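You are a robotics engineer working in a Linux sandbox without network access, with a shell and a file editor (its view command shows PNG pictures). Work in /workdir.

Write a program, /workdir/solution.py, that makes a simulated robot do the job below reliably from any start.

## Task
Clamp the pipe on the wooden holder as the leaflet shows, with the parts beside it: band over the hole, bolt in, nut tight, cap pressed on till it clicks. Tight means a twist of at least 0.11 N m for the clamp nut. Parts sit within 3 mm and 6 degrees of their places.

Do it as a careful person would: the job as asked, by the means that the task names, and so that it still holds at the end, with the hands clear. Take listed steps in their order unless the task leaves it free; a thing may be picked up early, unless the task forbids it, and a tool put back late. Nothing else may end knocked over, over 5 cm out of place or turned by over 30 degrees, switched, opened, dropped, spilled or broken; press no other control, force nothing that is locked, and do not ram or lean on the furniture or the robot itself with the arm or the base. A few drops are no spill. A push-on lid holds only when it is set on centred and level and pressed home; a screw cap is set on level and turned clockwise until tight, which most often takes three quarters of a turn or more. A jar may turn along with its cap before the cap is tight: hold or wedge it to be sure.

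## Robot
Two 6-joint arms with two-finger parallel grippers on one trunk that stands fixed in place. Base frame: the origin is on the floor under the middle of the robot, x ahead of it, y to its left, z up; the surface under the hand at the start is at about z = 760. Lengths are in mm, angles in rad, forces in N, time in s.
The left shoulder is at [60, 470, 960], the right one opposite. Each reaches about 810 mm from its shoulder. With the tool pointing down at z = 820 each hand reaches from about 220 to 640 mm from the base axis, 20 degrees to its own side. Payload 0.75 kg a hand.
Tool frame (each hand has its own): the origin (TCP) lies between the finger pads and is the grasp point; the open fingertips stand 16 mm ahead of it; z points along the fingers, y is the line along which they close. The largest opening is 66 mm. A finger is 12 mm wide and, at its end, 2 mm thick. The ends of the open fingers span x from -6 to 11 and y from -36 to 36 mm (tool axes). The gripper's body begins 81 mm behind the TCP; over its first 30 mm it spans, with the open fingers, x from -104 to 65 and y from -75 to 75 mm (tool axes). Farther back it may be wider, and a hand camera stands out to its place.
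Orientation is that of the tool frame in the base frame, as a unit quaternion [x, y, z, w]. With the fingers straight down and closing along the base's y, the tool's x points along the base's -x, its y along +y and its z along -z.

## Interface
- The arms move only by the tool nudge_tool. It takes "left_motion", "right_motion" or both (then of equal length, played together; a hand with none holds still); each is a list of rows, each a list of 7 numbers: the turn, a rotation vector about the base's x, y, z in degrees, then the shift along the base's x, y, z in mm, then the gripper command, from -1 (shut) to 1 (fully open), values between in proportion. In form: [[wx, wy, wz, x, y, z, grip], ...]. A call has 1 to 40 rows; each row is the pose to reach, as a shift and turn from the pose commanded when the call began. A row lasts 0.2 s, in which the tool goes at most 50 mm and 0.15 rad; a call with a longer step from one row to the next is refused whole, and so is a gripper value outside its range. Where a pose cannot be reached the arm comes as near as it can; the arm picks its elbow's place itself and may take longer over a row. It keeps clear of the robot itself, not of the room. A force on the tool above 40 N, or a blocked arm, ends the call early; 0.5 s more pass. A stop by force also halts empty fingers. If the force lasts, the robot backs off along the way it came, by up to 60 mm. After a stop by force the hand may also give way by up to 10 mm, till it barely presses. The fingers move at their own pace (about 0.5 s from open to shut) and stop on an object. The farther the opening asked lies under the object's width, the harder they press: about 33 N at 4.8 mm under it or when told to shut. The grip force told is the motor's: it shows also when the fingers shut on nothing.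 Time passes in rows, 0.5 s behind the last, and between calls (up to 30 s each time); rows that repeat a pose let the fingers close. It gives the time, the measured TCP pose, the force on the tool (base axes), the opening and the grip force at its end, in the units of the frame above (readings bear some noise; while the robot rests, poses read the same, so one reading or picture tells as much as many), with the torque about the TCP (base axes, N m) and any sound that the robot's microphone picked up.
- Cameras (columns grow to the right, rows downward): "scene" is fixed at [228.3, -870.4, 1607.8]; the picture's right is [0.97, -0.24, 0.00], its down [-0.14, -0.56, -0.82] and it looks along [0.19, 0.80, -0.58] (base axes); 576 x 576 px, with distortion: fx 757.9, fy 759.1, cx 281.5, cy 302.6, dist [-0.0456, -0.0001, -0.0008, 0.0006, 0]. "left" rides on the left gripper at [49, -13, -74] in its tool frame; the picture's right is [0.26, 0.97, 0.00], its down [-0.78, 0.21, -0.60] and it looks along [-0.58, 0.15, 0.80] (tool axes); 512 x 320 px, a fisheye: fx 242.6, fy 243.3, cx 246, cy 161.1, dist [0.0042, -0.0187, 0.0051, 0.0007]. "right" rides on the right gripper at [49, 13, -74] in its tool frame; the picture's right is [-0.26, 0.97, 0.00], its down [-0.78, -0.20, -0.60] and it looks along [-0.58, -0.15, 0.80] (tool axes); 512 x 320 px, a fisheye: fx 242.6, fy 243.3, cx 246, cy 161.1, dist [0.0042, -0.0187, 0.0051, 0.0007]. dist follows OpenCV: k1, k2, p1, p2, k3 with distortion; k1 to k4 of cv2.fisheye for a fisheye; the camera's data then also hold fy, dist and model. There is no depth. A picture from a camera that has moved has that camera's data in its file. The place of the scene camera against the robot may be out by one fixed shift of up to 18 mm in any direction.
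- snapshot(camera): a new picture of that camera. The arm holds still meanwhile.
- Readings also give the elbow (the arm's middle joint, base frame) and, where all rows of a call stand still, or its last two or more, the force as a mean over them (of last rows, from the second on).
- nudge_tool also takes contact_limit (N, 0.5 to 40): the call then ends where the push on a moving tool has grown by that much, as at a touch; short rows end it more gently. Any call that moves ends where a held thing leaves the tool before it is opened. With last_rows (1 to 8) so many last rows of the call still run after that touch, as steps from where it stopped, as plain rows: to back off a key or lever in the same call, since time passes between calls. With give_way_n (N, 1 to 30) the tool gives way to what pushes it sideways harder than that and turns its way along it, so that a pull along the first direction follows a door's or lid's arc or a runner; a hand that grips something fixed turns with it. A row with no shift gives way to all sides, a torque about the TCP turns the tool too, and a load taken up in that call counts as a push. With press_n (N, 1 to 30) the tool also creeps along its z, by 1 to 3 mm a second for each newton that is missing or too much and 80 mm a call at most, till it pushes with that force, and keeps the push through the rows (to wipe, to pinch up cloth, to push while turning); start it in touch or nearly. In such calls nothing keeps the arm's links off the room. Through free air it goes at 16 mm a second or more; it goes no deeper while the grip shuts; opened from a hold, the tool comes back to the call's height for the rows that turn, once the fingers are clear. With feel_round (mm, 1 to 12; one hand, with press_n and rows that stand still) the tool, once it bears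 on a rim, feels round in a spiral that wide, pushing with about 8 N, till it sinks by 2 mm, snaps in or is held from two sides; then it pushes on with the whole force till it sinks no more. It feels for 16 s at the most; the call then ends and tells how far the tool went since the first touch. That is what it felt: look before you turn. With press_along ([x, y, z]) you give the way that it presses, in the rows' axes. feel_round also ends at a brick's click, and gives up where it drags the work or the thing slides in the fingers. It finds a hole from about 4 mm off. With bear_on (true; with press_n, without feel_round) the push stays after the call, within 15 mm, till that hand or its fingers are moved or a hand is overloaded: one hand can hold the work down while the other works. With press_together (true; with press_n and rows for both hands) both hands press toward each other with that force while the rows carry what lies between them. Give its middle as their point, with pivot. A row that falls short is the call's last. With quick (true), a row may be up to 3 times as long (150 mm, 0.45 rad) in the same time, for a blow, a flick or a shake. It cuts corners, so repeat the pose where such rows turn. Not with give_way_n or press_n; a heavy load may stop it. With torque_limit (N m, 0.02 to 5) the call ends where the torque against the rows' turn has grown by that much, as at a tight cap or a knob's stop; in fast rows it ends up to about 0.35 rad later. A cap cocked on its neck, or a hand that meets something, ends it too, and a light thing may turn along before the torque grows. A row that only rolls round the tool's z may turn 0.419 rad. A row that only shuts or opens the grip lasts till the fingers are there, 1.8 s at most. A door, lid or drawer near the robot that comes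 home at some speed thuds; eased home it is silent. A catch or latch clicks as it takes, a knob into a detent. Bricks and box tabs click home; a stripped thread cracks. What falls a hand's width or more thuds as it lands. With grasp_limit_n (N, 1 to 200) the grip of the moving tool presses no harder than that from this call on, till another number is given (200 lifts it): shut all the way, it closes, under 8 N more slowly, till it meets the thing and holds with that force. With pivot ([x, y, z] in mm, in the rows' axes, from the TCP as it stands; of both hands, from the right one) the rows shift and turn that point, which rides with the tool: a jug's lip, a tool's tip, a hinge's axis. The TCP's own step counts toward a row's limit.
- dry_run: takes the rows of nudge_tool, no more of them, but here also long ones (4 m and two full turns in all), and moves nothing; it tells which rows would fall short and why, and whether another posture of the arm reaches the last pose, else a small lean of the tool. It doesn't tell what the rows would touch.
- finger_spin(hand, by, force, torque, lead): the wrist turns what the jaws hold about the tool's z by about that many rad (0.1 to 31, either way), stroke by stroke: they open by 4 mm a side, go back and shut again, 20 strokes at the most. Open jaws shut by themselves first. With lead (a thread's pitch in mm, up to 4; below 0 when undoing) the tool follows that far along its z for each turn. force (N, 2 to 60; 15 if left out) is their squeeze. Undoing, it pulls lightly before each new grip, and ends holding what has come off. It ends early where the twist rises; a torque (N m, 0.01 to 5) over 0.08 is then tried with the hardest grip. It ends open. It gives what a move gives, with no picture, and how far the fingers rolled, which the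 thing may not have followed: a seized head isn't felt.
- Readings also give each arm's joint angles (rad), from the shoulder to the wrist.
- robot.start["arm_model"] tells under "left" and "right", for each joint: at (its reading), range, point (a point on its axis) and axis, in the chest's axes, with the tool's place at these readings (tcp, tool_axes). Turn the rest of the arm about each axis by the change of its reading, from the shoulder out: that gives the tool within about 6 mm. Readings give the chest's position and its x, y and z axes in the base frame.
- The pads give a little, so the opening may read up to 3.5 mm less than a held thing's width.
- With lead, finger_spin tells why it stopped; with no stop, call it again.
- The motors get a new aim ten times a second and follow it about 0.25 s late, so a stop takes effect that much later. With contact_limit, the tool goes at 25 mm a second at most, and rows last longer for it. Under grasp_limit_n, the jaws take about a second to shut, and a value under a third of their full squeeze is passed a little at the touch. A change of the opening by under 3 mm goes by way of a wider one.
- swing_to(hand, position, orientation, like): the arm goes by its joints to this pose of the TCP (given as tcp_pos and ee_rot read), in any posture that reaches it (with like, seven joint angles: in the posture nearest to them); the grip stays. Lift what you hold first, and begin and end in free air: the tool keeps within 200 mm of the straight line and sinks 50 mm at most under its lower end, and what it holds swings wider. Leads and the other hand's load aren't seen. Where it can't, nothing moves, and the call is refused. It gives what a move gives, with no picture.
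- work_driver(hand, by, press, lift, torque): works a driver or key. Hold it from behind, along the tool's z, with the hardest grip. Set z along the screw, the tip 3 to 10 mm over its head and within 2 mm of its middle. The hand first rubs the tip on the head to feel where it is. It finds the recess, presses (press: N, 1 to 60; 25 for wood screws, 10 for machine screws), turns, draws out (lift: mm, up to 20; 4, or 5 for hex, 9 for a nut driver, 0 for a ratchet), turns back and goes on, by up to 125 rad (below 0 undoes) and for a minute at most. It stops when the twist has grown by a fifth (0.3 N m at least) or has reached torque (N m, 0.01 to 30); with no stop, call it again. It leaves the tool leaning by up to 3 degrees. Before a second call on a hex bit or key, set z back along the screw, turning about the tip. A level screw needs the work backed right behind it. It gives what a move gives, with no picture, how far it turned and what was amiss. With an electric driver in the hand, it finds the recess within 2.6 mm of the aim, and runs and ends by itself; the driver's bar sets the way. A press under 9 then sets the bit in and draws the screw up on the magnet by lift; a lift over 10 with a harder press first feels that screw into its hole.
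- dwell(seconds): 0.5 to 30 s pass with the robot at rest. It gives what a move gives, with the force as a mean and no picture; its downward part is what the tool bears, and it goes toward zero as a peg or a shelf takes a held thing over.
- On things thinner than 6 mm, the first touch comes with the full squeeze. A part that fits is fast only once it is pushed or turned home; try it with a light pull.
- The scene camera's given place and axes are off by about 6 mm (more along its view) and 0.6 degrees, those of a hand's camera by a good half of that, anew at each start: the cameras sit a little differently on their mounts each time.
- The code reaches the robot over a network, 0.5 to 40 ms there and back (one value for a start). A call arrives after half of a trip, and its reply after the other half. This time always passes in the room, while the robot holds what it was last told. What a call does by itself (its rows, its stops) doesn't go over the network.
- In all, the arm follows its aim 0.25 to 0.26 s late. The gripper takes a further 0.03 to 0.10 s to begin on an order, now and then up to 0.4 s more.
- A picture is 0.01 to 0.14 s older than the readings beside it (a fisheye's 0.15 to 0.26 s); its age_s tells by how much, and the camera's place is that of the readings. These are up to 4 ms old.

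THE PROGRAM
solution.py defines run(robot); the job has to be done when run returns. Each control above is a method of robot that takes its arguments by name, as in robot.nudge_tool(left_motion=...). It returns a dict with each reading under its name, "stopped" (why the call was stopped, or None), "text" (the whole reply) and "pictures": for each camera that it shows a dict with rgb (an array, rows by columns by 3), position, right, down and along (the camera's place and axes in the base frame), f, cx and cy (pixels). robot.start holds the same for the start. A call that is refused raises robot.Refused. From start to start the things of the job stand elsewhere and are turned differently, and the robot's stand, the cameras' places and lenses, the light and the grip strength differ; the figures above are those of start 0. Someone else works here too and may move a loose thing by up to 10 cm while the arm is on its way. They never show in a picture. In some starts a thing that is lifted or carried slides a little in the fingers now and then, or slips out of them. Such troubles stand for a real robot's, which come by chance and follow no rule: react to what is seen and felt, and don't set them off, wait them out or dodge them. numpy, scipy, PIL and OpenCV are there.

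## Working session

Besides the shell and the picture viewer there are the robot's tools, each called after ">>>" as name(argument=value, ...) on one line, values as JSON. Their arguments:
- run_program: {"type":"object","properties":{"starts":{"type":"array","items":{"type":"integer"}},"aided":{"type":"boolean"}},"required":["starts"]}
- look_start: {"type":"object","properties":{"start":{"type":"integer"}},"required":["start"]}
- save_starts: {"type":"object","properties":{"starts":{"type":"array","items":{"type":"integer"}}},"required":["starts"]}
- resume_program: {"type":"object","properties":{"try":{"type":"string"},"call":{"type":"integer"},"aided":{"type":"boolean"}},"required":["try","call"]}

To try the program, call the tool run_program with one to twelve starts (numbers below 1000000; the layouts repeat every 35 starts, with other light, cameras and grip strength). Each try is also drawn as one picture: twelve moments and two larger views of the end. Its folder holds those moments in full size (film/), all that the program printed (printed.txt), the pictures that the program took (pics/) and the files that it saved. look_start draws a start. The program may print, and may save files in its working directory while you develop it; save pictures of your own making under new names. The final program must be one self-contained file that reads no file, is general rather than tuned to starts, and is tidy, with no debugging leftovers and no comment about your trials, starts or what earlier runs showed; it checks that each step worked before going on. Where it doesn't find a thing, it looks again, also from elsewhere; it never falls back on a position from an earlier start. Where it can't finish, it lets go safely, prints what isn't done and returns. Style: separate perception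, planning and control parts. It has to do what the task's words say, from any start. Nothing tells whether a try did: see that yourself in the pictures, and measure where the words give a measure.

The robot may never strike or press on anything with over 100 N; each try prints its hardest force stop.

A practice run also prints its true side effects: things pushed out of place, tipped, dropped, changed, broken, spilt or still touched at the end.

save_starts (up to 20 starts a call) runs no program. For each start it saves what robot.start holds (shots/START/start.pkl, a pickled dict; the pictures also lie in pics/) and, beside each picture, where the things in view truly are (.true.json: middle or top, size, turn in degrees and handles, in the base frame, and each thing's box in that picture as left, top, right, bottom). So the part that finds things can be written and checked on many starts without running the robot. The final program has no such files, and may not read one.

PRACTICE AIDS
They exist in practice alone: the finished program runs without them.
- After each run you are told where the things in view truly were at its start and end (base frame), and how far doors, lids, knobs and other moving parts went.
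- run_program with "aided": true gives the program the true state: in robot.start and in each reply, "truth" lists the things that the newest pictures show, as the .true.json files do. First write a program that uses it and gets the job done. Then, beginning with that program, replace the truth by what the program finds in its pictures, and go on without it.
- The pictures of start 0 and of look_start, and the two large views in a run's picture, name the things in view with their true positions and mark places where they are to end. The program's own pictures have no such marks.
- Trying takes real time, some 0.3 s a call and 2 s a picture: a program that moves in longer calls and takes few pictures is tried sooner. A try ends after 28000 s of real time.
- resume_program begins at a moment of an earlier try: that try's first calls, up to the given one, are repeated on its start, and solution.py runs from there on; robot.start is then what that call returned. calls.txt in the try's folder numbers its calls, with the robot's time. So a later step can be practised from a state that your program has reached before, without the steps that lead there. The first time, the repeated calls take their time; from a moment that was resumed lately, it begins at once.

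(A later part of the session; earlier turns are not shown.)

```bash
cd /workdir && cat src/k_*.py src/m_handling.py
```

```text
# ======================================================================================
# Control: one arm
# ======================================================================================

SCATTER = np.array([2.7, 2.9, 3.9, 0, 0, 0]) * 1e-3      # how surely a big joint stops where it should
STIFFNESS = np.array([72, 360, 430, 108, 144, 27]) * 1e3   # N mm a radian
MOST_LEAD = 0.13   # a joint that trails its aim by much more counts as blocked
BIG = np.array([1, 1, 1, 0, 0, 0])
ROLL = np.eye(6)[5]
SWING = 0.62       # how far a leaning hand swings round a nut, either way
OPEN_GAP = 66.0
FINGERTIPS = TIP_Z * Z


class Trouble(Exception):
    """A step did not work."""


def sag(q):
    """How far gravity pulls the joints from their aims."""
    upper, fore = np.sin(q[1] + 0.196), np.sin(q[1] + q[2])
    hand = fore * np.cos(q[4]) + np.cos(q[1] + q[2]) * np.cos(q[3]) * np.sin(q[4])
    return np.array([0, 16.3 * upper + 11.4 * fore + 0.6 * hand, 10.6 * fore + 6.7 * hand, 0, 0, 0]) * 1e-3


def play(q):
    """By how much each aim must lead before friction lets its joint move."""
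    return np.array([4.7, 2.06 + 520 * abs(sag(q)[1]), 7.2, 1.5, 0.5, 5]) * 1e-3


class Arm:
    """Moves one arm; poses are true poses of the tool in the base frame.

    The joints are springs with friction: aim is where the motors were last sent, and target is
    where the joints were meant to get by that.
    """

    def __init__(self, robot, belief, side):
        self.robot, self.belief, self.side = robot, belief, side
        self.reply, self.heard, self.holding, self.partner = robot.start, '', None, None
        self.grip = float(np.clip(2 * self.gap / OPEN_GAP - 1, -1, 1))
        picture = Picture(robot.start['pictures'][side])
        belief.add_arm(side, self._read(), inverse(forward(side, self._read())) @ picture.told)
        self._anchor(DOWN)

    @property
    def q(self):
        return self.belief.joints[self.side]

    @property
    def lead(self):
        """How far the joints' springs are wound."""
        return self.aim + sag(self.q) - self.q

    @property
    def tool(self):
        return self.belief.at(self.side)

    @property
    def gap(self):
        return self.reply[self.side + '_finger_gap']

    @property
    def twist(self):
        """The torque with which the wrist turns clockwise, in N m."""
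        return -self.tool[:3, 2] @ self.reply[self.side + '_moment']

    def _read(self):
        """The joint angles, refined by the finer reading of the tool's place."""
        q = joints_of(self.side, self.reply)
        tool, _, motion = chain(self.side, q)
        rate = motion[:3] - skew(tool[:3, 3]) @ motion[3:]
        miss = self.reply[self.side + '_tcp_pos'] - tool[:3, 3]
        return q + rate.T @ np.linalg.solve(rate @ rate.T + 200 ** 2 * np.eye(3), miss)

    def _anchor(self, rot=None):
        """At the start and after a stop, the motors hold the arm where it stands."""
        told = forward(self.side, self.q - sag(self.q))
        self.aim = solve(self.side, pose(told[:3, 3] - 2 * Z, told[:3, :3] if rot is None else rot))
        self.target = self.q

    def notice(self, reply):
        self.reply = reply
        self.belief.moved(self.side, self._read())

    def _send(self, aims, **options):
        """Plays joint aims as rows; tells whether they all ran."""
        steps = [self.aim]
        for aim in np.maximum(aims, (-9, -9, STRAIGHTEST, -9, -9, -9)):
            way = twist_of(inverse(forward(self.side, steps[-1])) @ forward(self.side, aim))
            n = int(max(np.linalg.norm(way[:3]) / 42, np.linalg.norm(way[3:]) / 0.14)) + 1
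            steps += list(np.linspace(steps[-1], aim, n + 1)[1:])
        for first in range(0, len(steps) - 1, 40):
            start, *tools = (forward(self.side, aim) for aim in steps[first:first + 41])
            rows = [np.r_[rotvec_of(tool[:3, :3] @ start[:3, :3].T) / DEG, tool[:3, 3] - start[:3, 3],
                          self.grip].tolist() for tool in tools]
            try:
                reply = self.robot.nudge_tool(**{self.side + '_motion': rows}, **options)
            except self.robot.Refused as refusal:
                raise Trouble(f'a move was refused: {refusal}') from refusal
            self.aim = steps[first + len(rows)]
            self.notice(reply)
            self.partner.notice(reply)
            self.heard += str(reply.get('heard') or '')
            if reply['stopped']:
                self._anchor()
                break
        if self.holding and (self.gap < 3 or 'left the tool' in (reply['stopped'] or '')):
            name = self.unhand()
            self.belief.drop(name)
            raise Trouble(f'the {name} slipped out of the fingers')
        return not reply['stopped']

    def unhand(self):
        """The held part moves with the hand no longer; tells its name."""
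        name, self.holding = self.holding, None
        self.belief.hang(name, 'holder')
        return name

    def follow(self, path, rest=0, touching=False, force=np.zeros(3)):
        """Goes through joint readings, leading each joint by the play of its friction.

        A force is added to what the hand exerts anyway; it keeps a sliding part from binding.
        """
        before = last = self.target if touching else self.q
        wound = self._wound(force, apply(self.tool, FINGERTIPS))
        lead, aims = np.clip(self.aim + sag(last) - last, -play(last), play(last)), []
        for q in path:
            lead = lead + (np.sign(q - last) * play(q) - lead) * np.minimum(1, np.abs(q - last) / 0.002)
            lead = np.where(q == last, 0, lead)
            last = self.target = q
            aims.append(q + lead + wound - sag(q))
        ran = self._send(aims + aims[-1:] * rest)
        if ran and not touching:
            driven = BIG * (np.abs(lead) > 0.85 * play(last)) * (np.abs(self.q - before) > 0.004)
            self._learn(driven * np.clip(last - self.q, -0.006, 0.006))
        return ran

    def _learn(self, short):
        """Joints that fall short in free air hint that the aim is not quite where it is reckoned."""
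        wrist, reckoned = (chain(self.side, self.aim - share * short)[1][3] for share in (0.15, 0))
        self.aim = solve(self.side, pose(wrist - reckoned) @ forward(self.side, self.aim))

    def line(self, goals, pace=20.0, rest=0, touching=False, **how):
        """Goes straight to a pose, or through several, by pace mm a row."""
        tools = [self.belief.tool_at(self.side, self.target) if touching else self.tool]
        for goal in np.reshape(goals, (-1, 4, 4)):
            start = tools[-1]
            way = twist_of(inverse(start) @ goal)
            n = int(max(np.linalg.norm(way[:3]), 120 * np.linalg.norm(way[3:])) / pace) + 1
            tools += [slerp(start, goal, (k + 1) / n) for k in range(n)]
        path = self.belief.joints_for(self.side, tools[1:])
        path[:, 5] = np.unwrap(np.r_[self.q[5], path[:, 5]])[1:].clip(-3.1, 3.1)
        return self.follow(path, rest, touching, **how)

    def _rate(self, spot):
        """How a point that rides with the tool moves with the joints, and how the tool turns."""
        motion = chain(self.side, self.q + self.belief.values[self.side + ' arm'])[2]
        return np.vstack([motion[:3] - skew(spot) @ motion[3:], motion[3:]])

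    def _wound(self, force, spot):
        """How far the joints' springs are wound when the hand exerts a force at a spot."""
        return self._rate(spot)[:3].T @ force / STIFFNESS

    def miss(self, goal, point=FINGERTIPS):
        """The shift that a point of the tool still lacks, and the turn."""
        tool = self.tool
        return np.r_[apply(goal, point) - apply(tool, point), rotvec_of(goal[:3, :3] @ tool[:3, :3].T)]

    def step(self, goal, within=1.0, point=FINGERTIPS, pace=12.0, rest=0):
        """Goes a short way, sparing the big joints where the wrist will do.

        within tells how much a miss matters along x, y and z.
        """
        weights = np.r_[np.ones(3) / within, np.full(3, 30.0)]
        way = self.miss(goal, point)
        miss, rate = weights * way, weights[:, None] * self._rate(apply(self.tool, point))
        options = []
        for used in itertools.product((0, 1), (0, 1), (0, 1), [1], [1], [1]):
            moves = rate * used
            step = np.linalg.solve(moves.T @ moves + 8 ** 2 * np.eye(6), moves.T @ miss) * used
            options.append((np.sum((miss - rate @ step) ** 2) + np.sum((moves * SCATTER) ** 2), step))
        step = min(options, key=lambda option: option[0])[1]
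        step += BIG * np.sign(step) * np.clip(np.sign(step) * self.lead - play(self.q), 0, 0.006)
        n = int(max(np.linalg.norm(way[:3]) / pace, np.abs(step).sum() / 0.08)) + 1
        self.target = self.q
        return self.follow(np.linspace(self.q, self.q + step, n + 1)[1:], rest, True)

    def settle(self, goal, within=1.0, point=FINGERTIPS, tries=7):
        """Steps toward a pose till it is reached within so many mm; tells whether it was."""
        for attempt in range(tries + 1):
            miss = self.miss(goal, point)
            if np.linalg.norm(np.r_[miss[:3] / within, 12 * miss[3:]]) < 1 + 0.12 * attempt:
                return True
            if attempt == tries or not self.step(goal, within, point):
                break
        return False

    def shove(self, goal, within, point=FINGERTIPS):
        """Settles a hand that slides something along y, adding what friction kept back of each step."""
        extra, most = np.zeros(3), np.array([0.5, 3, 0])
        for _ in range(4):
            if np.all(np.abs(self.miss(goal, point)[:3]) < within):
                return
            self.step(pose(extra) @ goal, (1, 1, 1.5), point, 2, rest=1)
            miss = self.miss(goal, point)[:3]
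            extra = np.clip(miss + extra * (extra * miss > 0), -most, most)

    def slack(self):
        """The aim at which the joints are unwound, so that the hand stays where it is."""
        self.target = self.q
        return self.q - sag(self.q) + (1 - BIG) * np.clip(self.lead, -0.003, 0.003)

    def roll(self, angle, pivot, pace=0.13, unwind=True, sway=0.0, **options):
        """Turns the downward hand clockwise round a point of it; tells whether it went all the way.

        Only the wrist moves, and near the middle of its range the waist too, by sway times as much.
        """
        start = np.where(ROLL, self.aim, self.slack()) if unwind else self.aim
        first = self.tool
        wrist = np.linalg.inv(self._rate(apply(first, pivot))[[0, 1, 5], 3:])
        angles = np.linspace(0, angle, int(abs(angle) / pace) + 2)[1:]
        aims = start + np.outer(angles, ROLL)
        aims[:, 0] += sway * (np.clip(aims[:, 5], -SWING, SWING) - np.clip(start[5], -SWING, SWING))
        for (aim, turned), _ in itertools.product(zip(aims, angles), range(3)):
            tool = self.belief.tool_at(self.side, self.q + aim - start)
            short = wrap(heading_of(first) - turned - heading_of(tool))
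            aim[3:] += wrist @ np.r_[apply(first - tool, pivot)[:2], short]
        self.target = self.target + aims[-1] - start
        aims[:, 0] += unwind * np.sign(aims[:, 0] - start[0]) * play(start)[0]
        return self._send(aims, **options)

    def push(self, force, spot):
        """Winds the joints so that the hand presses with this force where it bears on something."""
        wound = self._wound(force, spot)
        lead = np.clip(wound + np.clip(wound, -play(self.q), play(self.q)), -MOST_LEAD, MOST_LEAD)
        self.target = self.q
        return self._send(np.linspace(self.aim, self.q + lead - sag(self.q), 7)[1:])

    def relax(self):
        self._send([self.slack()] * 2)

    def set_gap(self, gap, rows=2):
        self.grip = float(np.clip(2 * gap / OPEN_GAP - 1, -1, 1))
        if not self._send([self.slack()] * rows):
            self._send([self.slack()] * rows)
        return self.gap

# ======================================================================================
# Control: moving, taking and setting down
# ======================================================================================

SURE = {'band': 0.3, 'bolt': 0.37, 'nut': 0.36, 'cap': 0.34}   # the least support in plain view


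class Hands:
    """Both arms with their cameras, and what they do with any part."""

    def __init__(self, robot):
        self.robot, self.belief = robot, Belief()
        self.arms = {side: Arm(robot, self.belief, side) for side in SIDES}
        for side in SIDES:
            self.arms[side].partner = self.arms[other_side(side)]
        self.eyes = Eyes(robot, self.belief, self.arms)
        self.planner = Planner(self.belief, self.arms)
        self.chooser = Chooser(self.belief, self.planner)

    def go(self, side, goal):
        if not self.arms[side].follow(self.planner.route(side, goal), rest=2):
            raise Trouble(f'the {side} arm was stopped on its way')

    def park(self, side):
        home = pose((290, 340 if side == 'left' else -330, 1040), DOWN)
        if np.linalg.norm(self.arms[side].miss(home)[:3]) > 40:
            self.go(side, home)

    def make_way(self, side, tools):
        """Books these poses for an arm, and parks the other one if it is near them."""
        other = other_side(side)
        self.planner.booked = {side: list(self.belief.joints_for(side, tools)), other: []}
        if self.planner.room(other, self.arms[other].tool, ignore=BULK)[0] < 30:
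            self.park(other)

    def view(self, side, point, distance, **way):
        """Brings a camera to where it sees a point; tells whether there is such a place."""
        if self.arms[side].gap < OPEN_GAP - 8:
            self.arms[side].set_gap(OPEN_GAP, 1)
        goal = self.planner.view(side, point, distance, **way)
        if goal is not None:
            self.go(side, goal)
        return goal is not None

    def sight(self, side, name):
        """Takes aim at a part; tells whether it is still there."""
        picture = self.eyes.picture(side)
        if name not in self.belief.mounted:
            return self.eyes.see(picture, name, 0.8 * SURE[name])
        return self.eyes.see(picture, 'holder') + self.eyes.see(picture, name)

    def pick(self, side, name, grasp):
        """Closes a hand on a part; tells whether the part was still there."""
        arm, belief = self.arms[side], self.belief

        def goal(back=0.0):
            return pose(0.5 * back * Z) @ belief.at(name) @ grasp.at @ pose(-0.5 * back * Z)

        self.make_way(side, [goal(70), goal()])
        arm.set_gap(grasp.opening + 12, 1)
        self.go(side, goal(70))
        for back in (28, 10):
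            if not self.sight(side, name):
                self.back_off(side)
                return False
            arm.line(goal(back), 12, rest=1)
        arm.set_gap(grasp.opening, 1)
        self.sight(side, name)
        arm.settle(goal(8), (1.5, 1.5, 4))
        arm.step(goal(1), (1, 1, 2), pace=3, rest=1)
        arm.settle(goal(), (1.4, 1.4, 1.0), tries=5)
        if abs(arm.set_gap(0, 3) + 0.5 - grasp.width) > 3:
            arm.set_gap(grasp.opening)
            self.back_off(side)
            return False
        arm.holding = name
        belief.hang(name, side)
        belief.loosen(name, spread(1.0, 2.0))
        return True

    def lift(self, side):
        arm = self.arms[side]
        arm.line(pose(35 * Z) @ arm.tool, 9, rest=2)
        self.check_hold(side)

    def check_hold(self, side):
        self.eyes.see_held([self.eyes.picture(side)], self.arms[side].holding)

    def let_go(self, side, opening):
        arm = self.arms[side]
        arm.relax()
        self.belief.loosen(arm.unhand(), spread(0.8, 2.0))
        arm.set_gap(opening)

    def back_off(self, side, way=45.0):
        arm = self.arms[side]
        arm.line(pose(0.5 * way * Z) @ arm.tool @ pose(-0.5 * way * Z), 8, rest=1)

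    def held_at(self, side, at):
        """The tool's pose that brings the held part to a pose."""
        return at @ self.belief.at(side, self.arms[side].holding)

    def put_down(self, side, at):
        arm, name = self.arms[side], self.arms[side].holding
        self.make_way(side, [self.held_at(side, at)])
        self.go(side, self.held_at(side, pose(25 * Z) @ at))
        self.check_hold(side)
        arm.line(self.held_at(side, pose(7 * Z) @ at), 6, rest=1)
        arm.settle(self.held_at(side, pose(6 * Z) @ at), 3)
        for _ in range(3):
            above = self.belief.at(name)[2, 3] - at[2, 3]
            if above < 0.3:
                break
            arm.line(pose(-(above + 2) * Z) @ arm.tool, 2, touching=True, rest=1)
        self.let_go(side, arm.gap + 14)
        self.eyes.on_table(name, pose(np.r_[self.belief.at(name)[:2, 3], at[2, 3]], at[:3, :3]), 2, 3)
        self.back_off(side)

    def lay_aside(self, side):
        """Sets down what a hand holds wherever there is room."""
        name = self.arms[side].holding
        at = self.chooser.free_place(side, name, self.arms[side].gap)
        if at is None:
            raise Trouble(f'there is no place to set the {name} down')
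        self.put_down(side, at)
```

```bash
cd /workdir && cat src/m_scout.py src/m_spanner.py
```

```text
# ======================================================================================
# Control: moving the cameras to find things
# ======================================================================================

ON_HOLDER = {'band': 0.28, 'bolt': 0.2, 'nut': 0.21, 'cap': 0.28}   # the least support of a part there


class Scout:
    """Finds the things of the job, and finds them again when they are gone."""

    def __init__(self, hands):
        self.hands, self.belief, self.eyes = hands, hands.belief, hands.eyes
        self.shunned = {name: [] for name in LOOSE}   # places that proved wrong

    def on_holder(self, *point):
        return apply(self.belief.at('holder'), point)

    def picture_of(self, point, distance, sides=None, slant=0.0, **way):
        """A picture of a point from the nearer arm, the other one being out of the way."""
        hands = self.hands
        for side in sides or sorted(SIDES, key=lambda s: np.linalg.norm(SHOULDERS[s] - point)):
            hands.planner.booked = {s: [] for s in SIDES}
            hands.park(other_side(side))
            if hands.view(side, point, distance, bearing=easy_bearing(side, point) + slant, **way):
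                return self.eyes.picture(side)
        return None

    def find_holder(self):
        pictures = [self.eyes.picture(side, self.hands.robot.start['pictures'][side]) for side in SIDES]
        further = (self.picture_of(np.array([x, y, TABLE_Z]), 330, slant=slant, dip=50, over=170)
                   for x, slant in ((500, 0), (540, 25), (460, -25)) for y in (120, -20, 260))
        for picture in filter(None, itertools.chain(pictures, further)):
            self.eyes.find_holder(picture)
            if 'holder' in self.belief.known:
                self.eyes.find_leaflet(picture)
                if self.confirm_holder():
                    return
        raise Trouble('the holder was not found')

    def confirm_holder(self):
        """Looks at the holder from several sides, which also tells the errors of both arms."""
        belief, seen = self.belief, 0
        for side, slants in (('left', (20, -30)), ('right', (25, -15))):
            for slant, dip in zip(slants, (50, 38)):
                picture = self.picture_of(self.on_holder(-20, -20, 40), 210, [side], slant, dip=dip, over=90)
                seen += bool(picture and self.eyes.see(picture, 'holder', 0.3))
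                if picture and 'leaflet' in belief.known:
                    self.eyes.see(picture, 'leaflet', 0.38)
                elif picture:
                    self.eyes.find_leaflet(picture)
        if seen < 2:
            belief.drop('holder')
            belief.drop('leaflet')
        return seen >= 2

    def find_leaflet(self):
        for y, slant in ((60, 0), (0, -15), (120, 15)):
            if 'leaflet' not in self.belief.known:
                picture = self.picture_of(self.on_holder(130, y, 70), 370, None, slant, dip=28, over=150)
                if picture:
                    self.eyes.find_leaflet(picture)

    def sweep(self, survey, views):
        """Takes pictures until each open place of a survey is in so many of them."""
        points = survey.open_places()
        for _ in range(4 * views):
            lack = np.maximum(views - survey.views_of(points), 0)
            if (lack > 0).mean() < 0.06 and lack.max(initial=0) < views:
                return
            near = np.linalg.norm(points[:, None] - points, axis=2) < 130
            weights = near[(near @ lack ** 2).argmax()] * lack
            target = weights @ points / weights.sum()
            slant = (0, 30, -30)[len(survey.pictures) % 3]
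            picture = self.picture_of(target, 215, None, slant, dip=62, over=100)
            if picture:
                self.eyes.see(picture, 'holder', 0.33)
                survey.add(picture)
            else:
                points = points[np.linalg.norm(points - target, axis=1) > 60]

    def pick_out(self, survey, names, least, **how):
        """Takes in the parts that a survey shows well enough; of look-alikes, the surest first."""
        found = {name: survey.find(name, self.shunned[name], **how) for name in names}
        while found:
            name = max(found, key=lambda name: found[name][0])
            worth, at = found.pop(name)
            if worth < least:
                return
            self.eyes.on_table(name, at, 4, 8)
            for other, (worth, there) in found.items():
                if worth > least and np.linalg.norm(there[:2, 3] - at[:2, 3]) < 35:
                    found[other] = survey.find(other, self.shunned[other], **how)

    def search(self, names, near=None, ways=slice(None)):
        """Finds parts on the table: round a place first, then all over, with ever more views."""
        known = self.belief.known
        known.difference_update(names)
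        regions = [(self.on_holder(-30, -95, 0), (190, 290), ((2, 0.52), (3, 0.47), (5, 0.42)))]
        if near is not None:
            regions.insert(0, (near, (140, 140), ((2, 0.52), (3, 0.5))))
        for middle, reach, rounds in regions:
            survey = Survey(self.belief, middle, reach)
            for views, least in rounds:
                self.sweep(survey, views)
                for group in (('band',), ('cap',), ('socket', 'bolt', 'nut')):
                    self.pick_out(survey, [name for name in group if name in names and name not in known],
                                  least, ways=ways, count=2 * views)
                if known.issuperset(names):
                    return survey
        for name in names:
            self.shunned[name] = []
        return survey

    def look_round(self):
        self.find_holder()
        self.find_leaflet()
        self.hands.chooser.bare = self.search(LOOSE, ways=slice(0, 1)).bare_wood()

    def inspect(self, name):
        """Looks closely at a part from several sides; tells whether it is where it was thought."""
        belief, eyes, supports = self.belief, self.eyes, []
        for slant in {'bolt': (0, 40, -40), 'nut': (0, 30)}.get(name, (0,)):
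            picture = self.picture_of(belief.at(name)[:3, 3] + 6 * Z, 145, None, slant, dip=50, over=45)
            if picture is None:
                continue
            if name == 'nut':
                eyes.find_flats(picture)
            supports.append(eyes.see(picture, name, 0.75 * SURE[name]))
            if not supports[-1]:
                return False
        return max(supports, default=1) > SURE[name]

    def locate(self, name):
        """Makes sure of a loose part's place, searching for it if need be."""
        belief = self.belief
        for _ in range(5):
            if name in belief.known and self.inspect(name):
                return
            near = belief.at(name)[:3, 3] if name in belief.slots else None
            if name in belief.known:
                self.shunned[name].append(near[:2])
            self.search([name], near)
            if name not in belief.known:
                break
        raise Trouble(f'the {name} was not found')

    def review(self, names):
        """Looks at the holder from several sides; tells for each part whether it is on it."""
        supports, bolt_xs = {name: [] for name in ON_HOLDER if name in names}, []
        for slant in (0, 35, -35) if names else ():
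            picture = self.picture_of(self.on_holder(-25, -25, 55), 160, None, slant, dip=55, over=70)
            if picture and self.eyes.see(picture, 'holder'):
                for name, found in supports.items():
                    found.append(self.eyes.find_mounted([picture], name))
                if 'bolt' in names:
                    bolt_xs.append(self.belief.at('bolt', 'holder')[0, 3])
        if bolt_xs:
            self.eyes.bolt_in_slot(np.median(bolt_xs))
        return {name: np.median(found) > ON_HOLDER[name] for name, found in supports.items() if found}

# ======================================================================================
# Control: running the nut down with the fingers
# ======================================================================================

PITCH = 1.59
FLAT = np.pi / 3
NUT_GAP = 24.0   # the fingers clear the nut's corners, and still pass the band's tube
TIGHT = 0.25     # N m as read: the 0.11 asked for, the wrist's own friction, and a margin


class Spanner:
    """Turns the nut stroke by stroke with the wrist alone.

    The fingertips stay just over the lug. Bolt and band slide along with the nut, so it also serves
    as the handle by which they are kept in their places.
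    """

    def __init__(self, work, height=THREAD_START):
        self.work, self.arm, self.belief, self.height = work, work.arm, work.belief, height
        self.pivot = NUT_PAD   # the point of the hand that lies on the nut's axis
        self.bearing = np.arctan2(*(self.belief.at('bolt')[:3, 3] - SHOULDERS[work.side])[1::-1])
        self.lean, self.sway = 0, 0.0
        while self.lean < 14 and solve(work.side, self.stance(0, self.bearing))[2] < 0.72:
            self.lean += 2
        self.most_flats = 5 if self.lean < 3 else 3 if self.lean < 7 else 1
        if self.most_flats == 1:
            self.sway = 0.41 * np.tan(self.lean * DEG)

    def stance(self, over=0.0, heading=None):
        """The tool's pose for turning the nut. A hand that must lean far keeps its jaws level."""
        x, y, _ = self.belief.at('nut' if 'nut' in self.belief.mounted else 'bolt', 'holder')[:3, 3]
        z = NUT_SEAT + 5.5 + 0.5 * max(0, self.height - NUT_SEAT) + self.lean / 12 + over
        swing = wrap((heading_of(self.arm.tool) if heading is None else heading) - self.bearing)
        aside = np.tan(np.clip(swing, -SWING, SWING)) if self.sway else 0
        rot = turn(Z * self.bearing) @ turn((aside * X - Y) * self.lean * DEG) @ turn(Z * swing) @ DOWN
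        return pose(apply(self.belief.at('holder'), (x, y, z)), rot) @ pose(-NUT_PAD)

    def book(self):
        """Keeps the other arm away from all that the hand sweeps."""
        self.work.hands.make_way(self.arm.side, self.stance(5, self.bearing) @ turns(8))

    @property
    def held(self):
        """The x and y on the holder of the nut that the fingers hold."""
        return apply(self.belief.at(self.arm.side, 'holder'), self.pivot)[:2]

    def note_pivot(self):
        """The fingers centre the nut between them, but not along their width."""
        nut = self.belief.at('nut', self.arm.side)
        x = apply(nut, (0, 0, NUT_H / 2))[0]
        self.pivot = np.r_[np.clip(x, 0, 2 * NUT_PAD[0]), NUT_PAD[1:]]

    def feel_for_nut(self, flats=0):
        """Turns the open hand back for a stroke of so many flats; tells whether it closed on the nut."""
        arm = self.arm
        arm.settle(self.stance(), (2.2, 2.2, 2), NUT_PAD, 3)
        back = np.round(arm.q[5] / FLAT + min(flats / 2 + 0.1, 2.3))
        if back:
            arm.roll(-FLAT * back, NUT_PAD, sway=self.sway)
        for lower in (0, 1.5):
            goal = self.stance(-lower)
            if not arm.settle(goal, 1.3, NUT_PAD, 10) and np.linalg.norm(arm.miss(goal, NUT_PAD)[:3]) > 4:
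                raise Trouble('the fingers did not get to the nut')
            if 11 < arm.set_gap(0, 3) < 17:
                self.note_pivot()
                return True
            arm.set_gap(NUT_GAP)
        return False

    def take_hold(self, flats=0):
        if not self.feel_for_nut(flats):
            raise Trouble('the fingers did not find the nut')

    def slide(self, place, within):
        """Slides the held nut to an x and y on the holder."""
        way = self.belief.at('holder')[:3, :2] @ (place - self.held)
        self.arm.shove(pose(way) @ self.arm.tool, (*within, np.inf), self.pivot)

    def centre(self, nearly_down):
        """Keeps the bolt in the slot and the band over the hole.

        A push on the slot's end would tip the bolt or raise the lugs, until the nut holds both down.
        """
        x = self.held[0]
        if nearly_down:
            self.slide((max(x, BOLT_X + 0.3), 0), (1.0, 1.2))
        elif roll_of(self.belief.at('band', 'holder')) > 5:
            self.slide((min(x, BOLT_X - 2.5), self.held[1]), (1.0, 3))
        else:
            self.slide((max(x, BOLT_X - 1.5), 0), (2.0, 4))

    def turn(self, angle, **options):
        """Turns the held nut; tells whether it went all the way."""
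        before = self.arm.q[5]
        free = self.arm.roll(angle, self.pivot, sway=self.sway, **options)
        self.height -= PITCH * (self.arm.q[5] - before) / (1 + self.sway) / (2 * np.pi)
        if self.arm.gap < 11:
            raise Trouble('the fingers slipped off the nut')
        return free

    def wrench(self):
        """Turns on by small steps, short of slipping over the corners; tells whether the nut stood the twist."""
        arm, gap, most = self.arm, self.arm.gap, 0.0
        for k in range(12):
            self.turn(1.6 * DEG, unwind=k == 0)
            most = max(most, arm.twist)
            giving = most > TIGHT and arm.twist < most - 0.04
            if most > TIGHT + 0.07 or giving or arm.gap > gap + 0.5 or arm.q[5] > 3.05:
                break
        return most > TIGHT

    def release(self):
        """Opens the fingers, and sees where nut and band have got to."""
        eyes, x = self.work.eyes, self.held[0]
        self.arm.set_gap(NUT_GAP)
        from_above = self.work.look()[:1]
        eyes.bolt_in_slot(x)
        eyes.find_nut_on_bolt(from_above, [max(NUT_SEAT, self.height)], 0.15)

    def tighten(self):
        """Runs the nut down till it stands the twist, and does so again in a fresh grip."""
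        firm = False
        for _ in range(48 // self.most_flats + 10):
            free_flats = int((self.height - NUT_SEAT - 0.4) / (PITCH / 6))
            nearly_down = free_flats < 1
            flats = 0 if firm else min(2 if nearly_down else free_flats, self.most_flats)
            self.take_hold(flats)
            stiff = firm or self.height < NUT_SEAT - 1
            if not firm:
                self.centre(nearly_down)
                stiff |= not self.turn(flats * FLAT / 2 - self.arm.q[5],
                                       pace=0.06 if nearly_down else 0.13, torque_limit=0.1)
            before, firm = firm, stiff and self.wrench()
            self.release()
            if before and firm:
                return
        raise Trouble('the nut did not get tight')

    def true_up(self):
        """Takes the tight nut as a handle, and leaves the band right over the hole."""
        for _ in range(4):
            y = np.mean([self.belief.at(name, 'holder')[1, 3] for name in ('band', 'nut')])
            if abs(y) < 1.3:
                return
            self.take_hold()
            self.slide((self.held[0], 0), (3, 0.7))
            self.release()
```

```bash
cd /workdir && cat src/n_job.py
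```

```text
# ======================================================================================
# The job
# ======================================================================================

AWAY = {'band': -Y, 'bolt': -X, 'nut': Z, 'cap': -Y}   # how each part comes off the holder again
WATCH = {   # what the other hand looks at: the point, the dip, and the bearings of left and right
    'band': ((0, PIPE_END + 10, PIPE_Z), 30, (-45, 30)),
    'bolt': ((-45, -20, 45), 20, (-40, 60)),
    'nut': ((BOLT_X, 0, 62), 20, (-40, 60)),
    'cap': ((0, PIPE_END, PIPE_Z), 30, (-45, 30)),
}
HOOK_Y = -38.5   # the band's slot is beside the block here, and its far prong still rests on it


class Fitting:
    """A part in one hand on its way to its place, while the other hand's camera watches.

    Places are poses of the part in the holder's frame.
    """

    def __init__(self, hands, side, name, turn_of_part):
        self.hands, self.belief, self.eyes = hands, hands.belief, hands.eyes
        self.side, self.arm, self.name, self.turn = side, hands.arms[side], name, turn_of_part
        self.watched, self.in_plain_view = False, True
        self.grip = self.belief.at(name, side)

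    @property
    def at(self):
        return self.belief.at(self.name, 'holder') @ inverse(self.turn)

    @property
    def nose(self):
        """The point of the part that goes in first, in the tool frame."""
        return (self.belief.at(self.name, self.side) @ MOUTHS.get(self.name, np.eye(4)))[:3, 3]

    def tool(self, place):
        return self.hands.held_at(self.side, self.belief.at('holder') @ place @ self.turn)

    def approach(self, place):
        self.hands.make_way(self.side, [self.tool(p) for p in (place, *WORK[self.name])])
        self.hands.go(self.side, self.tool(place))
        self.look()

    def watch(self):
        point, dip, bearings = WATCH[self.name]
        side = other_side(self.side)
        self.watched = self.hands.view(side, apply(self.belief.at('holder'), point), 175,
                                       bearing=bearings[SIDES.index(side)], dip=dip, stiffness=2)

    def move(self, places, pace, **how):
        tools = [self.tool(place) for place in np.reshape(places, (-1, 4, 4))]
        if not self.arm.line(tools, pace, **{'rest': 1, **how}):
            raise Trouble(f'the {self.name} ran into something')

    def step(self, place, within=1.0, pace=1.5):
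        if not self.arm.step(self.tool(place), within, self.nose, pace, rest=1):
            raise Trouble(f'the {self.name} ran into something')

    def settle(self, place, within):
        self.arm.settle(self.tool(place), within, self.nose)

    def look(self):
        """Takes pictures, and follows the holder, the band on it and the held part in them."""
        eyes, held = self.eyes, self.arm.holding
        pictures = [eyes.picture(side) for side in [self.side] + [other_side(self.side)] * self.watched]
        for picture in pictures:
            eyes.see(picture, 'holder')
        if 'band' in self.belief.mounted and held != 'band':
            eyes.find_band_on_pipe(pictures)
        if held:
            eyes.see_held(pictures, held, self.in_plain_view)
        return pictures

    def check_grip(self):
        if np.linalg.norm(twist_of(inverse(self.grip) @ self.belief.at(self.name, self.side))[3:]) > 16 * DEG:
            raise Trouble(f'the {self.name} has swung in the fingers')

    def back_out(self):
        away = AWAY[self.name]
        way = away @ (WORK[self.name][0][:3, 3] - self.at[:3, 3])
        if way > -5:
            self.arm.relax()
            self.move(pose((way + 5) * away) @ self.at, 4)

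    def leave(self, opening, way=45.0):
        """Lets go of the part, which now is on the holder, and looks at it from a little way off."""
        self.hands.let_go(self.side, opening)
        self.belief.mounted.add(self.name)
        self.hands.back_off(self.side, way)
        return self.look()


class Job:
    """The four steps of the leaflet, each of which checks its work and can be tried again."""

    def __init__(self, robot):
        self.hands = Hands(robot)
        self.belief, self.eyes, self.scout = self.hands.belief, self.hands.eyes, Scout(self.hands)
        self.steps = {'band': self.fit_band, 'bolt': self.fit_bolt, 'nut': self.fit_nut, 'cap': self.fit_cap}
        self.done, self.work, self.clicked = set(), None, False

    def place_of(self, name):
        return self.belief.at(name, 'holder')

    @property
    def band_y(self):
        return self.place_of('band')[1, 3]

    @property
    def band_roll(self):
        return roll_of(self.place_of('band'))

    def fetch(self, name):
        """Gets a part into a hand that can bring it to its place."""
        hands, chooser = self.hands, self.hands.chooser
        for attempt in range(8):
            if attempt == 2 and name in self.belief.mounted:
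                self.belief.drop(name)
            mounted = name in self.belief.mounted
            if not mounted:
                self.scout.locate(name)
            plan = chooser.plan(name, direct=mounted)
            if plan is None:
                raise Trouble(f'no arm can bring the {name} to its place')
            side, grasp, alike, stop = plan
            self.belief.reframe(name, alike)
            if not hands.pick(side, name, grasp):
                continue
            if not mounted:
                hands.lift(side)
            if stop is not None:
                hands.put_down(side, stop)
                continue
            turn_of_part = chooser.turn_as_mounted(name) if mounted else chooser.turn_at_work(side, name, grasp)
            if turn_of_part is not None:
                self.work = Fitting(hands, side, name, turn_of_part)
                return self.work
            hands.lay_aside(side)
        raise Trouble(f'the {name} did not get into the right hand')

    def slip_on(self, work):
        """Hooks a part's upper lip over the pipe's end, levels the part and pushes it on."""
        def place(*how):
            return on_pipe(work.name, *how)

        work.approach(place(-18, 5, NOSE))
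        work.watch()
        for _ in range(4):
            work.look()
            work.move(place(-9, 5, NOSE), 4)
            work.look()
            work.check_grip()
            work.settle(place(-7, 5, NOSE), (1, 2.5, 1.5))
            work.move([place(2.5, 5, NOSE), place(4.5, -3, NOSE), place(9, -2, 4), place(16, -0.5)],
                      2, touching=True)
            work.look()
            if is_on_pipe(work.name, work.at, 9):
                return
            work.move(place(-12, 5, NOSE), 4, touching=True)
        raise Trouble(f'the {work.name} did not go onto the pipe')

    # ---- the band ----

    def fit_band(self):
        work = self.fetch('band')
        if 'band' in self.belief.mounted:
            work.watch()
        else:
            self.slip_on(work)
            self.belief.mounted.add('band')
        along = self.belief.at('holder')[:3, 1]
        for y in (max(self.band_y, -55), -1):
            if self.band_y < -8:
                work.move(pose((0, y, PIPE_Z - 0.5)) @ spin(Y, DEG), 5, touching=True, force=5 * along)
            work.look()
        for _ in range(4):
            if abs(self.band_y) < 1.3:
                break
            work.arm.shove(pose(-self.band_y * along) @ work.arm.tool, (np.inf, 0.9, np.inf))
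            work.look()
        work.leave(45)
        if abs(self.band_y) > 2.7 or self.band_roll < DROOP - 6:
            raise Trouble('the band is not over the hole')

    # ---- the bolt ----
    # The loose band's lower lug lies on the block, so that the bolt's head cannot get under it
    # there. The band is therefore pushed to the block's edge, hooked from below, and brought back.

    def fit_bolt(self):
        work = self.fetch('bolt')
        if 'bolt' in self.belief.mounted:
            work.in_plain_view = False
            work.watch()
            work.move(pose(2 * Z) @ work.at, 1.5)
            self.square_neck(work)
        else:
            work.approach(pose((-43, self.band_y + 28, 82)))
            work.watch()
            self.shove_band(work)
            self.hook_band(work)
        self.carry_band(work)
        self.seat_bolt(work)

    def watch_band(self, work):
        work.look()
        if self.band_roll < DROOP - 10:
            raise Trouble('the band has fallen off the block')

    def shove_band(self, work):
        work.move([pose((-41, self.band_y + 28, z)) for z in (70, 45)], 6)
        work.look()
        work.settle(pose((-41, self.band_y + 28, 43)), (2, 4, 1.5))
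        if self.band_y > -25:
            work.move(pose((-41, -13, 43)), 4, rest=2)
            self.watch_band(work)
        for _ in range(6):
            if self.band_y < HOOK_Y + 1.7:
                return
            y = min(work.at[1, 3], self.band_y + 20.4) + HOOK_Y + 0.3 - self.band_y
            work.arm.shove(work.tool(pose((-41, y, 43))), (4, 1.2, 3), work.nose)
            self.watch_band(work)
        raise Trouble('the band did not slide')

    def hook_band(self, work):
        """Brings the bolt's head up under the lower lug, and its neck into the slot."""
        def place(x, z=None):
            grip = apply(self.belief.at(work.side, 'bolt'), BOLT_PAD)[2]
            return pose((x, np.clip(self.band_y, HOOK_Y - 3, HOOK_Y), z or 42 - grip / 2))

        y = self.band_y
        work.move([pose(p) for p in ((-43, y + 27, 43), (-66, y + 27, 44))], 6)
        for _ in range(3):
            work.move([pose((-66, HOOK_Y - 2, 44)), pose(-2 * Y) @ place(-65), pose(-Y) @ place(-61)], 5)
            self.watch_band(work)
            work.settle(place(-60), (2, 1, 1))
            work.step(place(-50))
            self.watch_band(work)
            work.step(pose((-49, self.band_y, 40.5)), (1, 1, 2))
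            self.watch_band(work)
            if self.band_roll > DROOP + 3:
                work.in_plain_view = False
                work.step(pose((-41.5, self.band_y, 40.5)))
                self.watch_band(work)
                if work.at[0, 3] > -45:
                    return
            work.move([pose((x, HOOK_Y + 1.5, 42)) for x in (work.at[0, 3], -66)], 3)
            work.in_plain_view = True
            self.watch_band(work)
        raise Trouble('the bolt did not get under the lug')

    def square_neck(self, work):
        """Turns the bolt to and fro, so that the slot's sides set its neck square in the fingers."""
        work.move([work.at @ spin(Z, angle * DEG) for angle in (9, -9, 0)], 5)
        self.watch_band(work)

    def carry_band(self, work):
        for _ in range(5):
            x, y = min(work.at[0, 3], BOLT_X - 3), work.at[1, 3] - self.band_y
            if abs(self.band_y) > 10:
                work.move([pose((x, work.at[1, 3], 41.5)), pose((x, y - 1, 41.5))], 3)
            else:
                work.settle(pose((x, y, BOLT_Z + 1.3)), (2, 1, 0.9))
            self.watch_band(work)
            if abs(self.band_y) < 1.3 and abs(work.at[2, 3] - BOLT_Z - 1.3) < 1.2:
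                return
        if abs(self.band_y) > 2.7:
            raise Trouble('the band did not come along with the bolt')

    def seat_bolt(self, work):
        y = work.at[1, 3] - self.band_y
        work.step(pose((BOLT_X - 6.5, y, BOLT_Z + 1.5)))
        self.square_neck(work)
        work.step(pose((BOLT_X - 2.5, y, BOLT_Z + 1.3)))
        work.step(pose((BOLT_X + 1, y, BOLT_Z + 1)))
        work.step(pose((min(BOLT_X + 0.5, work.at[0, 3] + 1), y, BOLT_Z - 0.5)), (1, 1, 1.5), 1)
        work.leave(24)
        if not self.scout.review(('band', 'bolt')).get('bolt'):
            raise Trouble('the bolt is not in the slot')
        if self.place_of('bolt')[0, 3] < BOLT_X - 5.5 or abs(self.band_y) > 6:
            raise Trouble('the bolt is not home')

    # ---- the nut ----

    def fit_nut(self):
        spanner = self.reach_for_nut() if 'nut' in self.belief.mounted else None
        spanner = spanner or self.start_nut(self.fetch('nut'))
        spanner.tighten()
        spanner.true_up()
        self.hands.back_off(spanner.arm.side)
        self.scout.review(('band', 'bolt', 'nut'))
        if abs(self.band_y) > 2.7 or self.place_of('nut')[0, 3] < BOLT_X - 2.7:
            raise Trouble('the tight nut is not in its place')

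    def reach_for_nut(self):
        """Goes back to a nut that is on the bolt, and loosens it a little; None if it is not there."""
        height = max(NUT_SEAT, self.place_of('nut')[2, 3] - 1.5)
        spanner = min((Spanner(Fitting(self.hands, side, 'nut', np.eye(4)), height) for side in SIDES),
                      key=lambda spanner: spanner.lean)
        self.work = work = spanner.work
        spanner.book()
        work.arm.set_gap(NUT_GAP, 1)
        self.hands.go(work.side, spanner.stance(30, spanner.bearing))
        work.watch()
        self.eyes.find_nut_on_bolt(work.look()[:1])
        flats = spanner.bearing + wrap(yaw_of(self.belief.at('nut')) - spanner.bearing, FLAT)
        work.arm.line(spanner.stance(16, flats), 4)
        work.arm.settle(spanner.stance(15, flats), (1.2, 1.2, 3), NUT_PAD)
        work.arm.step(spanner.stance(1, flats), (1, 1, 2), NUT_PAD, 3)
        if not spanner.feel_for_nut():
            self.belief.drop('nut')
            self.hands.back_off(work.side)
            return None
        spanner.turn(-FLAT / 2)
        spanner.release()
        return spanner

    def start_nut(self, work):
        """Sets the nut on the bolt and turns it; if it has caught, it lifts the band's lugs."""
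        def place(height, beside=0.0):
            x, y, _ = self.place_of('bolt')[:3, 3]
            return pose((x + beside, y, BOLT_Z + BOLT_H + height))

        spanner = Spanner(work)
        work.approach(place(25))
        work.in_plain_view = False
        spanner.book()
        work.watch()
        for beside in (0, 0, -2.5, 2, -5):
            work.move(place(11, beside), 4)
            work.look()
            work.settle(place(6, beside), (1.5, 1.5, 1.5))
            work.look()
            work.settle(place(5, beside), (0.8, 0.8, 2.5))
            work.step(place(-4, beside), (0.7, 0.7, 3))
            spanner.height = THREAD_START
            spanner.note_pivot()
            spanner.turn(FLAT)
            work.turn = pose(rot=self.place_of('nut')[:3, :3])
            work.step(pose(7 * Z) @ work.at, (1, 1, 2))
            work.look()
            if self.band_roll > 5:
                break
            work.turn = spin(Z, yaw_of(work.turn))
            work.move([place(14), place(14) @ spin(Z, FLAT)], 6)
            work.turn = spin(Z, yaw_of(self.place_of('nut')))
        else:
            raise Trouble('the nut did not catch the thread')
        work.step(pose((BOLT_X, work.at[1, 3] - self.band_y, THREAD_START - 0.5)))
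        work.arm.unhand()
        self.belief.mounted.add('nut')
        spanner.release()
        return spanner

    # ---- the cap ----

    def fit_cap(self):
        work = self.fetch('cap')
        work.arm.heard = ''
        if 'cap' in self.belief.mounted:
            work.watch()
        else:
            self.slip_on(work)
        work.move(on_pipe('cap', CAP_DEPTH + 2, -0.3), 2, touching=True, rest=2)
        self.press_cap(work)
        if not self.eyes.find_cap_on_pipe(work.leave(50, 60)) or not self.cap_is_home():
            raise Trouble('the cap is not home')

    def press_cap(self, work):
        work.look()
        if not is_on_pipe('cap', work.at, 8):
            raise Trouble('the cap is not on the pipe')
        along = self.belief.at('holder')[:3, 1]
        for force in (11, 18, 24, 31, 38, None):
            self.clicked = any(sound in work.arm.heard for sound in ('snap', 'click'))
            if self.clicked:
                return
            if force:
                work.arm.push(force * along, self.belief.at('cap')[:3, 3])
        raise Trouble('the cap did not click')

    def cap_is_home(self):
        return self.clicked and depth_on_pipe('cap', self.place_of('cap')) > CAP_DEPTH - 3

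    # ---- the whole ----

    def free_hands(self):
        """Sets down or lets go of what the hands hold, and brings them out of the way."""
        hands, work = self.hands, self.work
        for side, arm in hands.arms.items():
            if arm.holding and arm.holding not in self.belief.mounted:
                if work and work.name == arm.holding:
                    work.back_out()
                hands.lay_aside(side)
            elif arm.holding:
                hands.let_go(side, arm.gap + 14)
            elif arm.gap < NUT_GAP - 2:
                arm.set_gap(NUT_GAP)
            if hands.planner.room(side, arm.tool)[0] < 12:
                hands.back_off(side)
        hands.planner.booked = {side: [] for side in SIDES}
        for side in SIDES:
            hands.park(side)

    def take_stock(self, name):
        """After a step went wrong: sees what is on the holder, and which steps still stand."""
        belief, doubtful = self.belief, {}
        if name in belief.slots and (name not in belief.known or name in belief.mounted - {'nut'}):
            doubtful[name] = self.place_of(name)
        if self.work and name == 'nut' and name not in belief.mounted:
            doubtful['bolt'] = self.place_of('bolt')
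        self.work = None
        for part, there in self.scout.review(belief.mounted.union(doubtful)).items():
            if there:
                belief.mounted.add(part)
            elif part in doubtful:
                belief.put(part, 'holder', doubtful[part], spread(30, 30))
                belief.drop(part)
        self.done &= belief.mounted
        if 'band' in self.done and self.band_roll < DROOP - 10:
            self.done.discard('band')
        if 'cap' in belief.mounted and self.cap_is_home():
            self.done.add('cap')

    def missing(self):
        return [name for name in self.steps if name not in self.done]

    def run(self):
        failed = None
        for _ in range(12):
            name = failed
            try:
                if failed:
                    self.free_hands()
                if self.hands.chooser.bare is None:
                    self.scout.look_round()
                elif failed:
                    self.take_stock(failed)
                for name in self.missing():
                    self.steps[name]()
                    self.done.add(name)
                    self.work = None
                break
            except Trouble as trouble:
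                print(f'Setback: {trouble}.')
                failed = name or 'band'
        self.finish()

    def finish(self):
        for _ in range(3):
            try:
                self.free_hands()
                break
            except Trouble as trouble:
                print(f'Setback: {trouble}.')
        print('Not done: ' + ', '.join(self.missing()) + '.' if self.missing() else 'The pipe is clamped.')


def run(robot):
    Job(robot).run()
```

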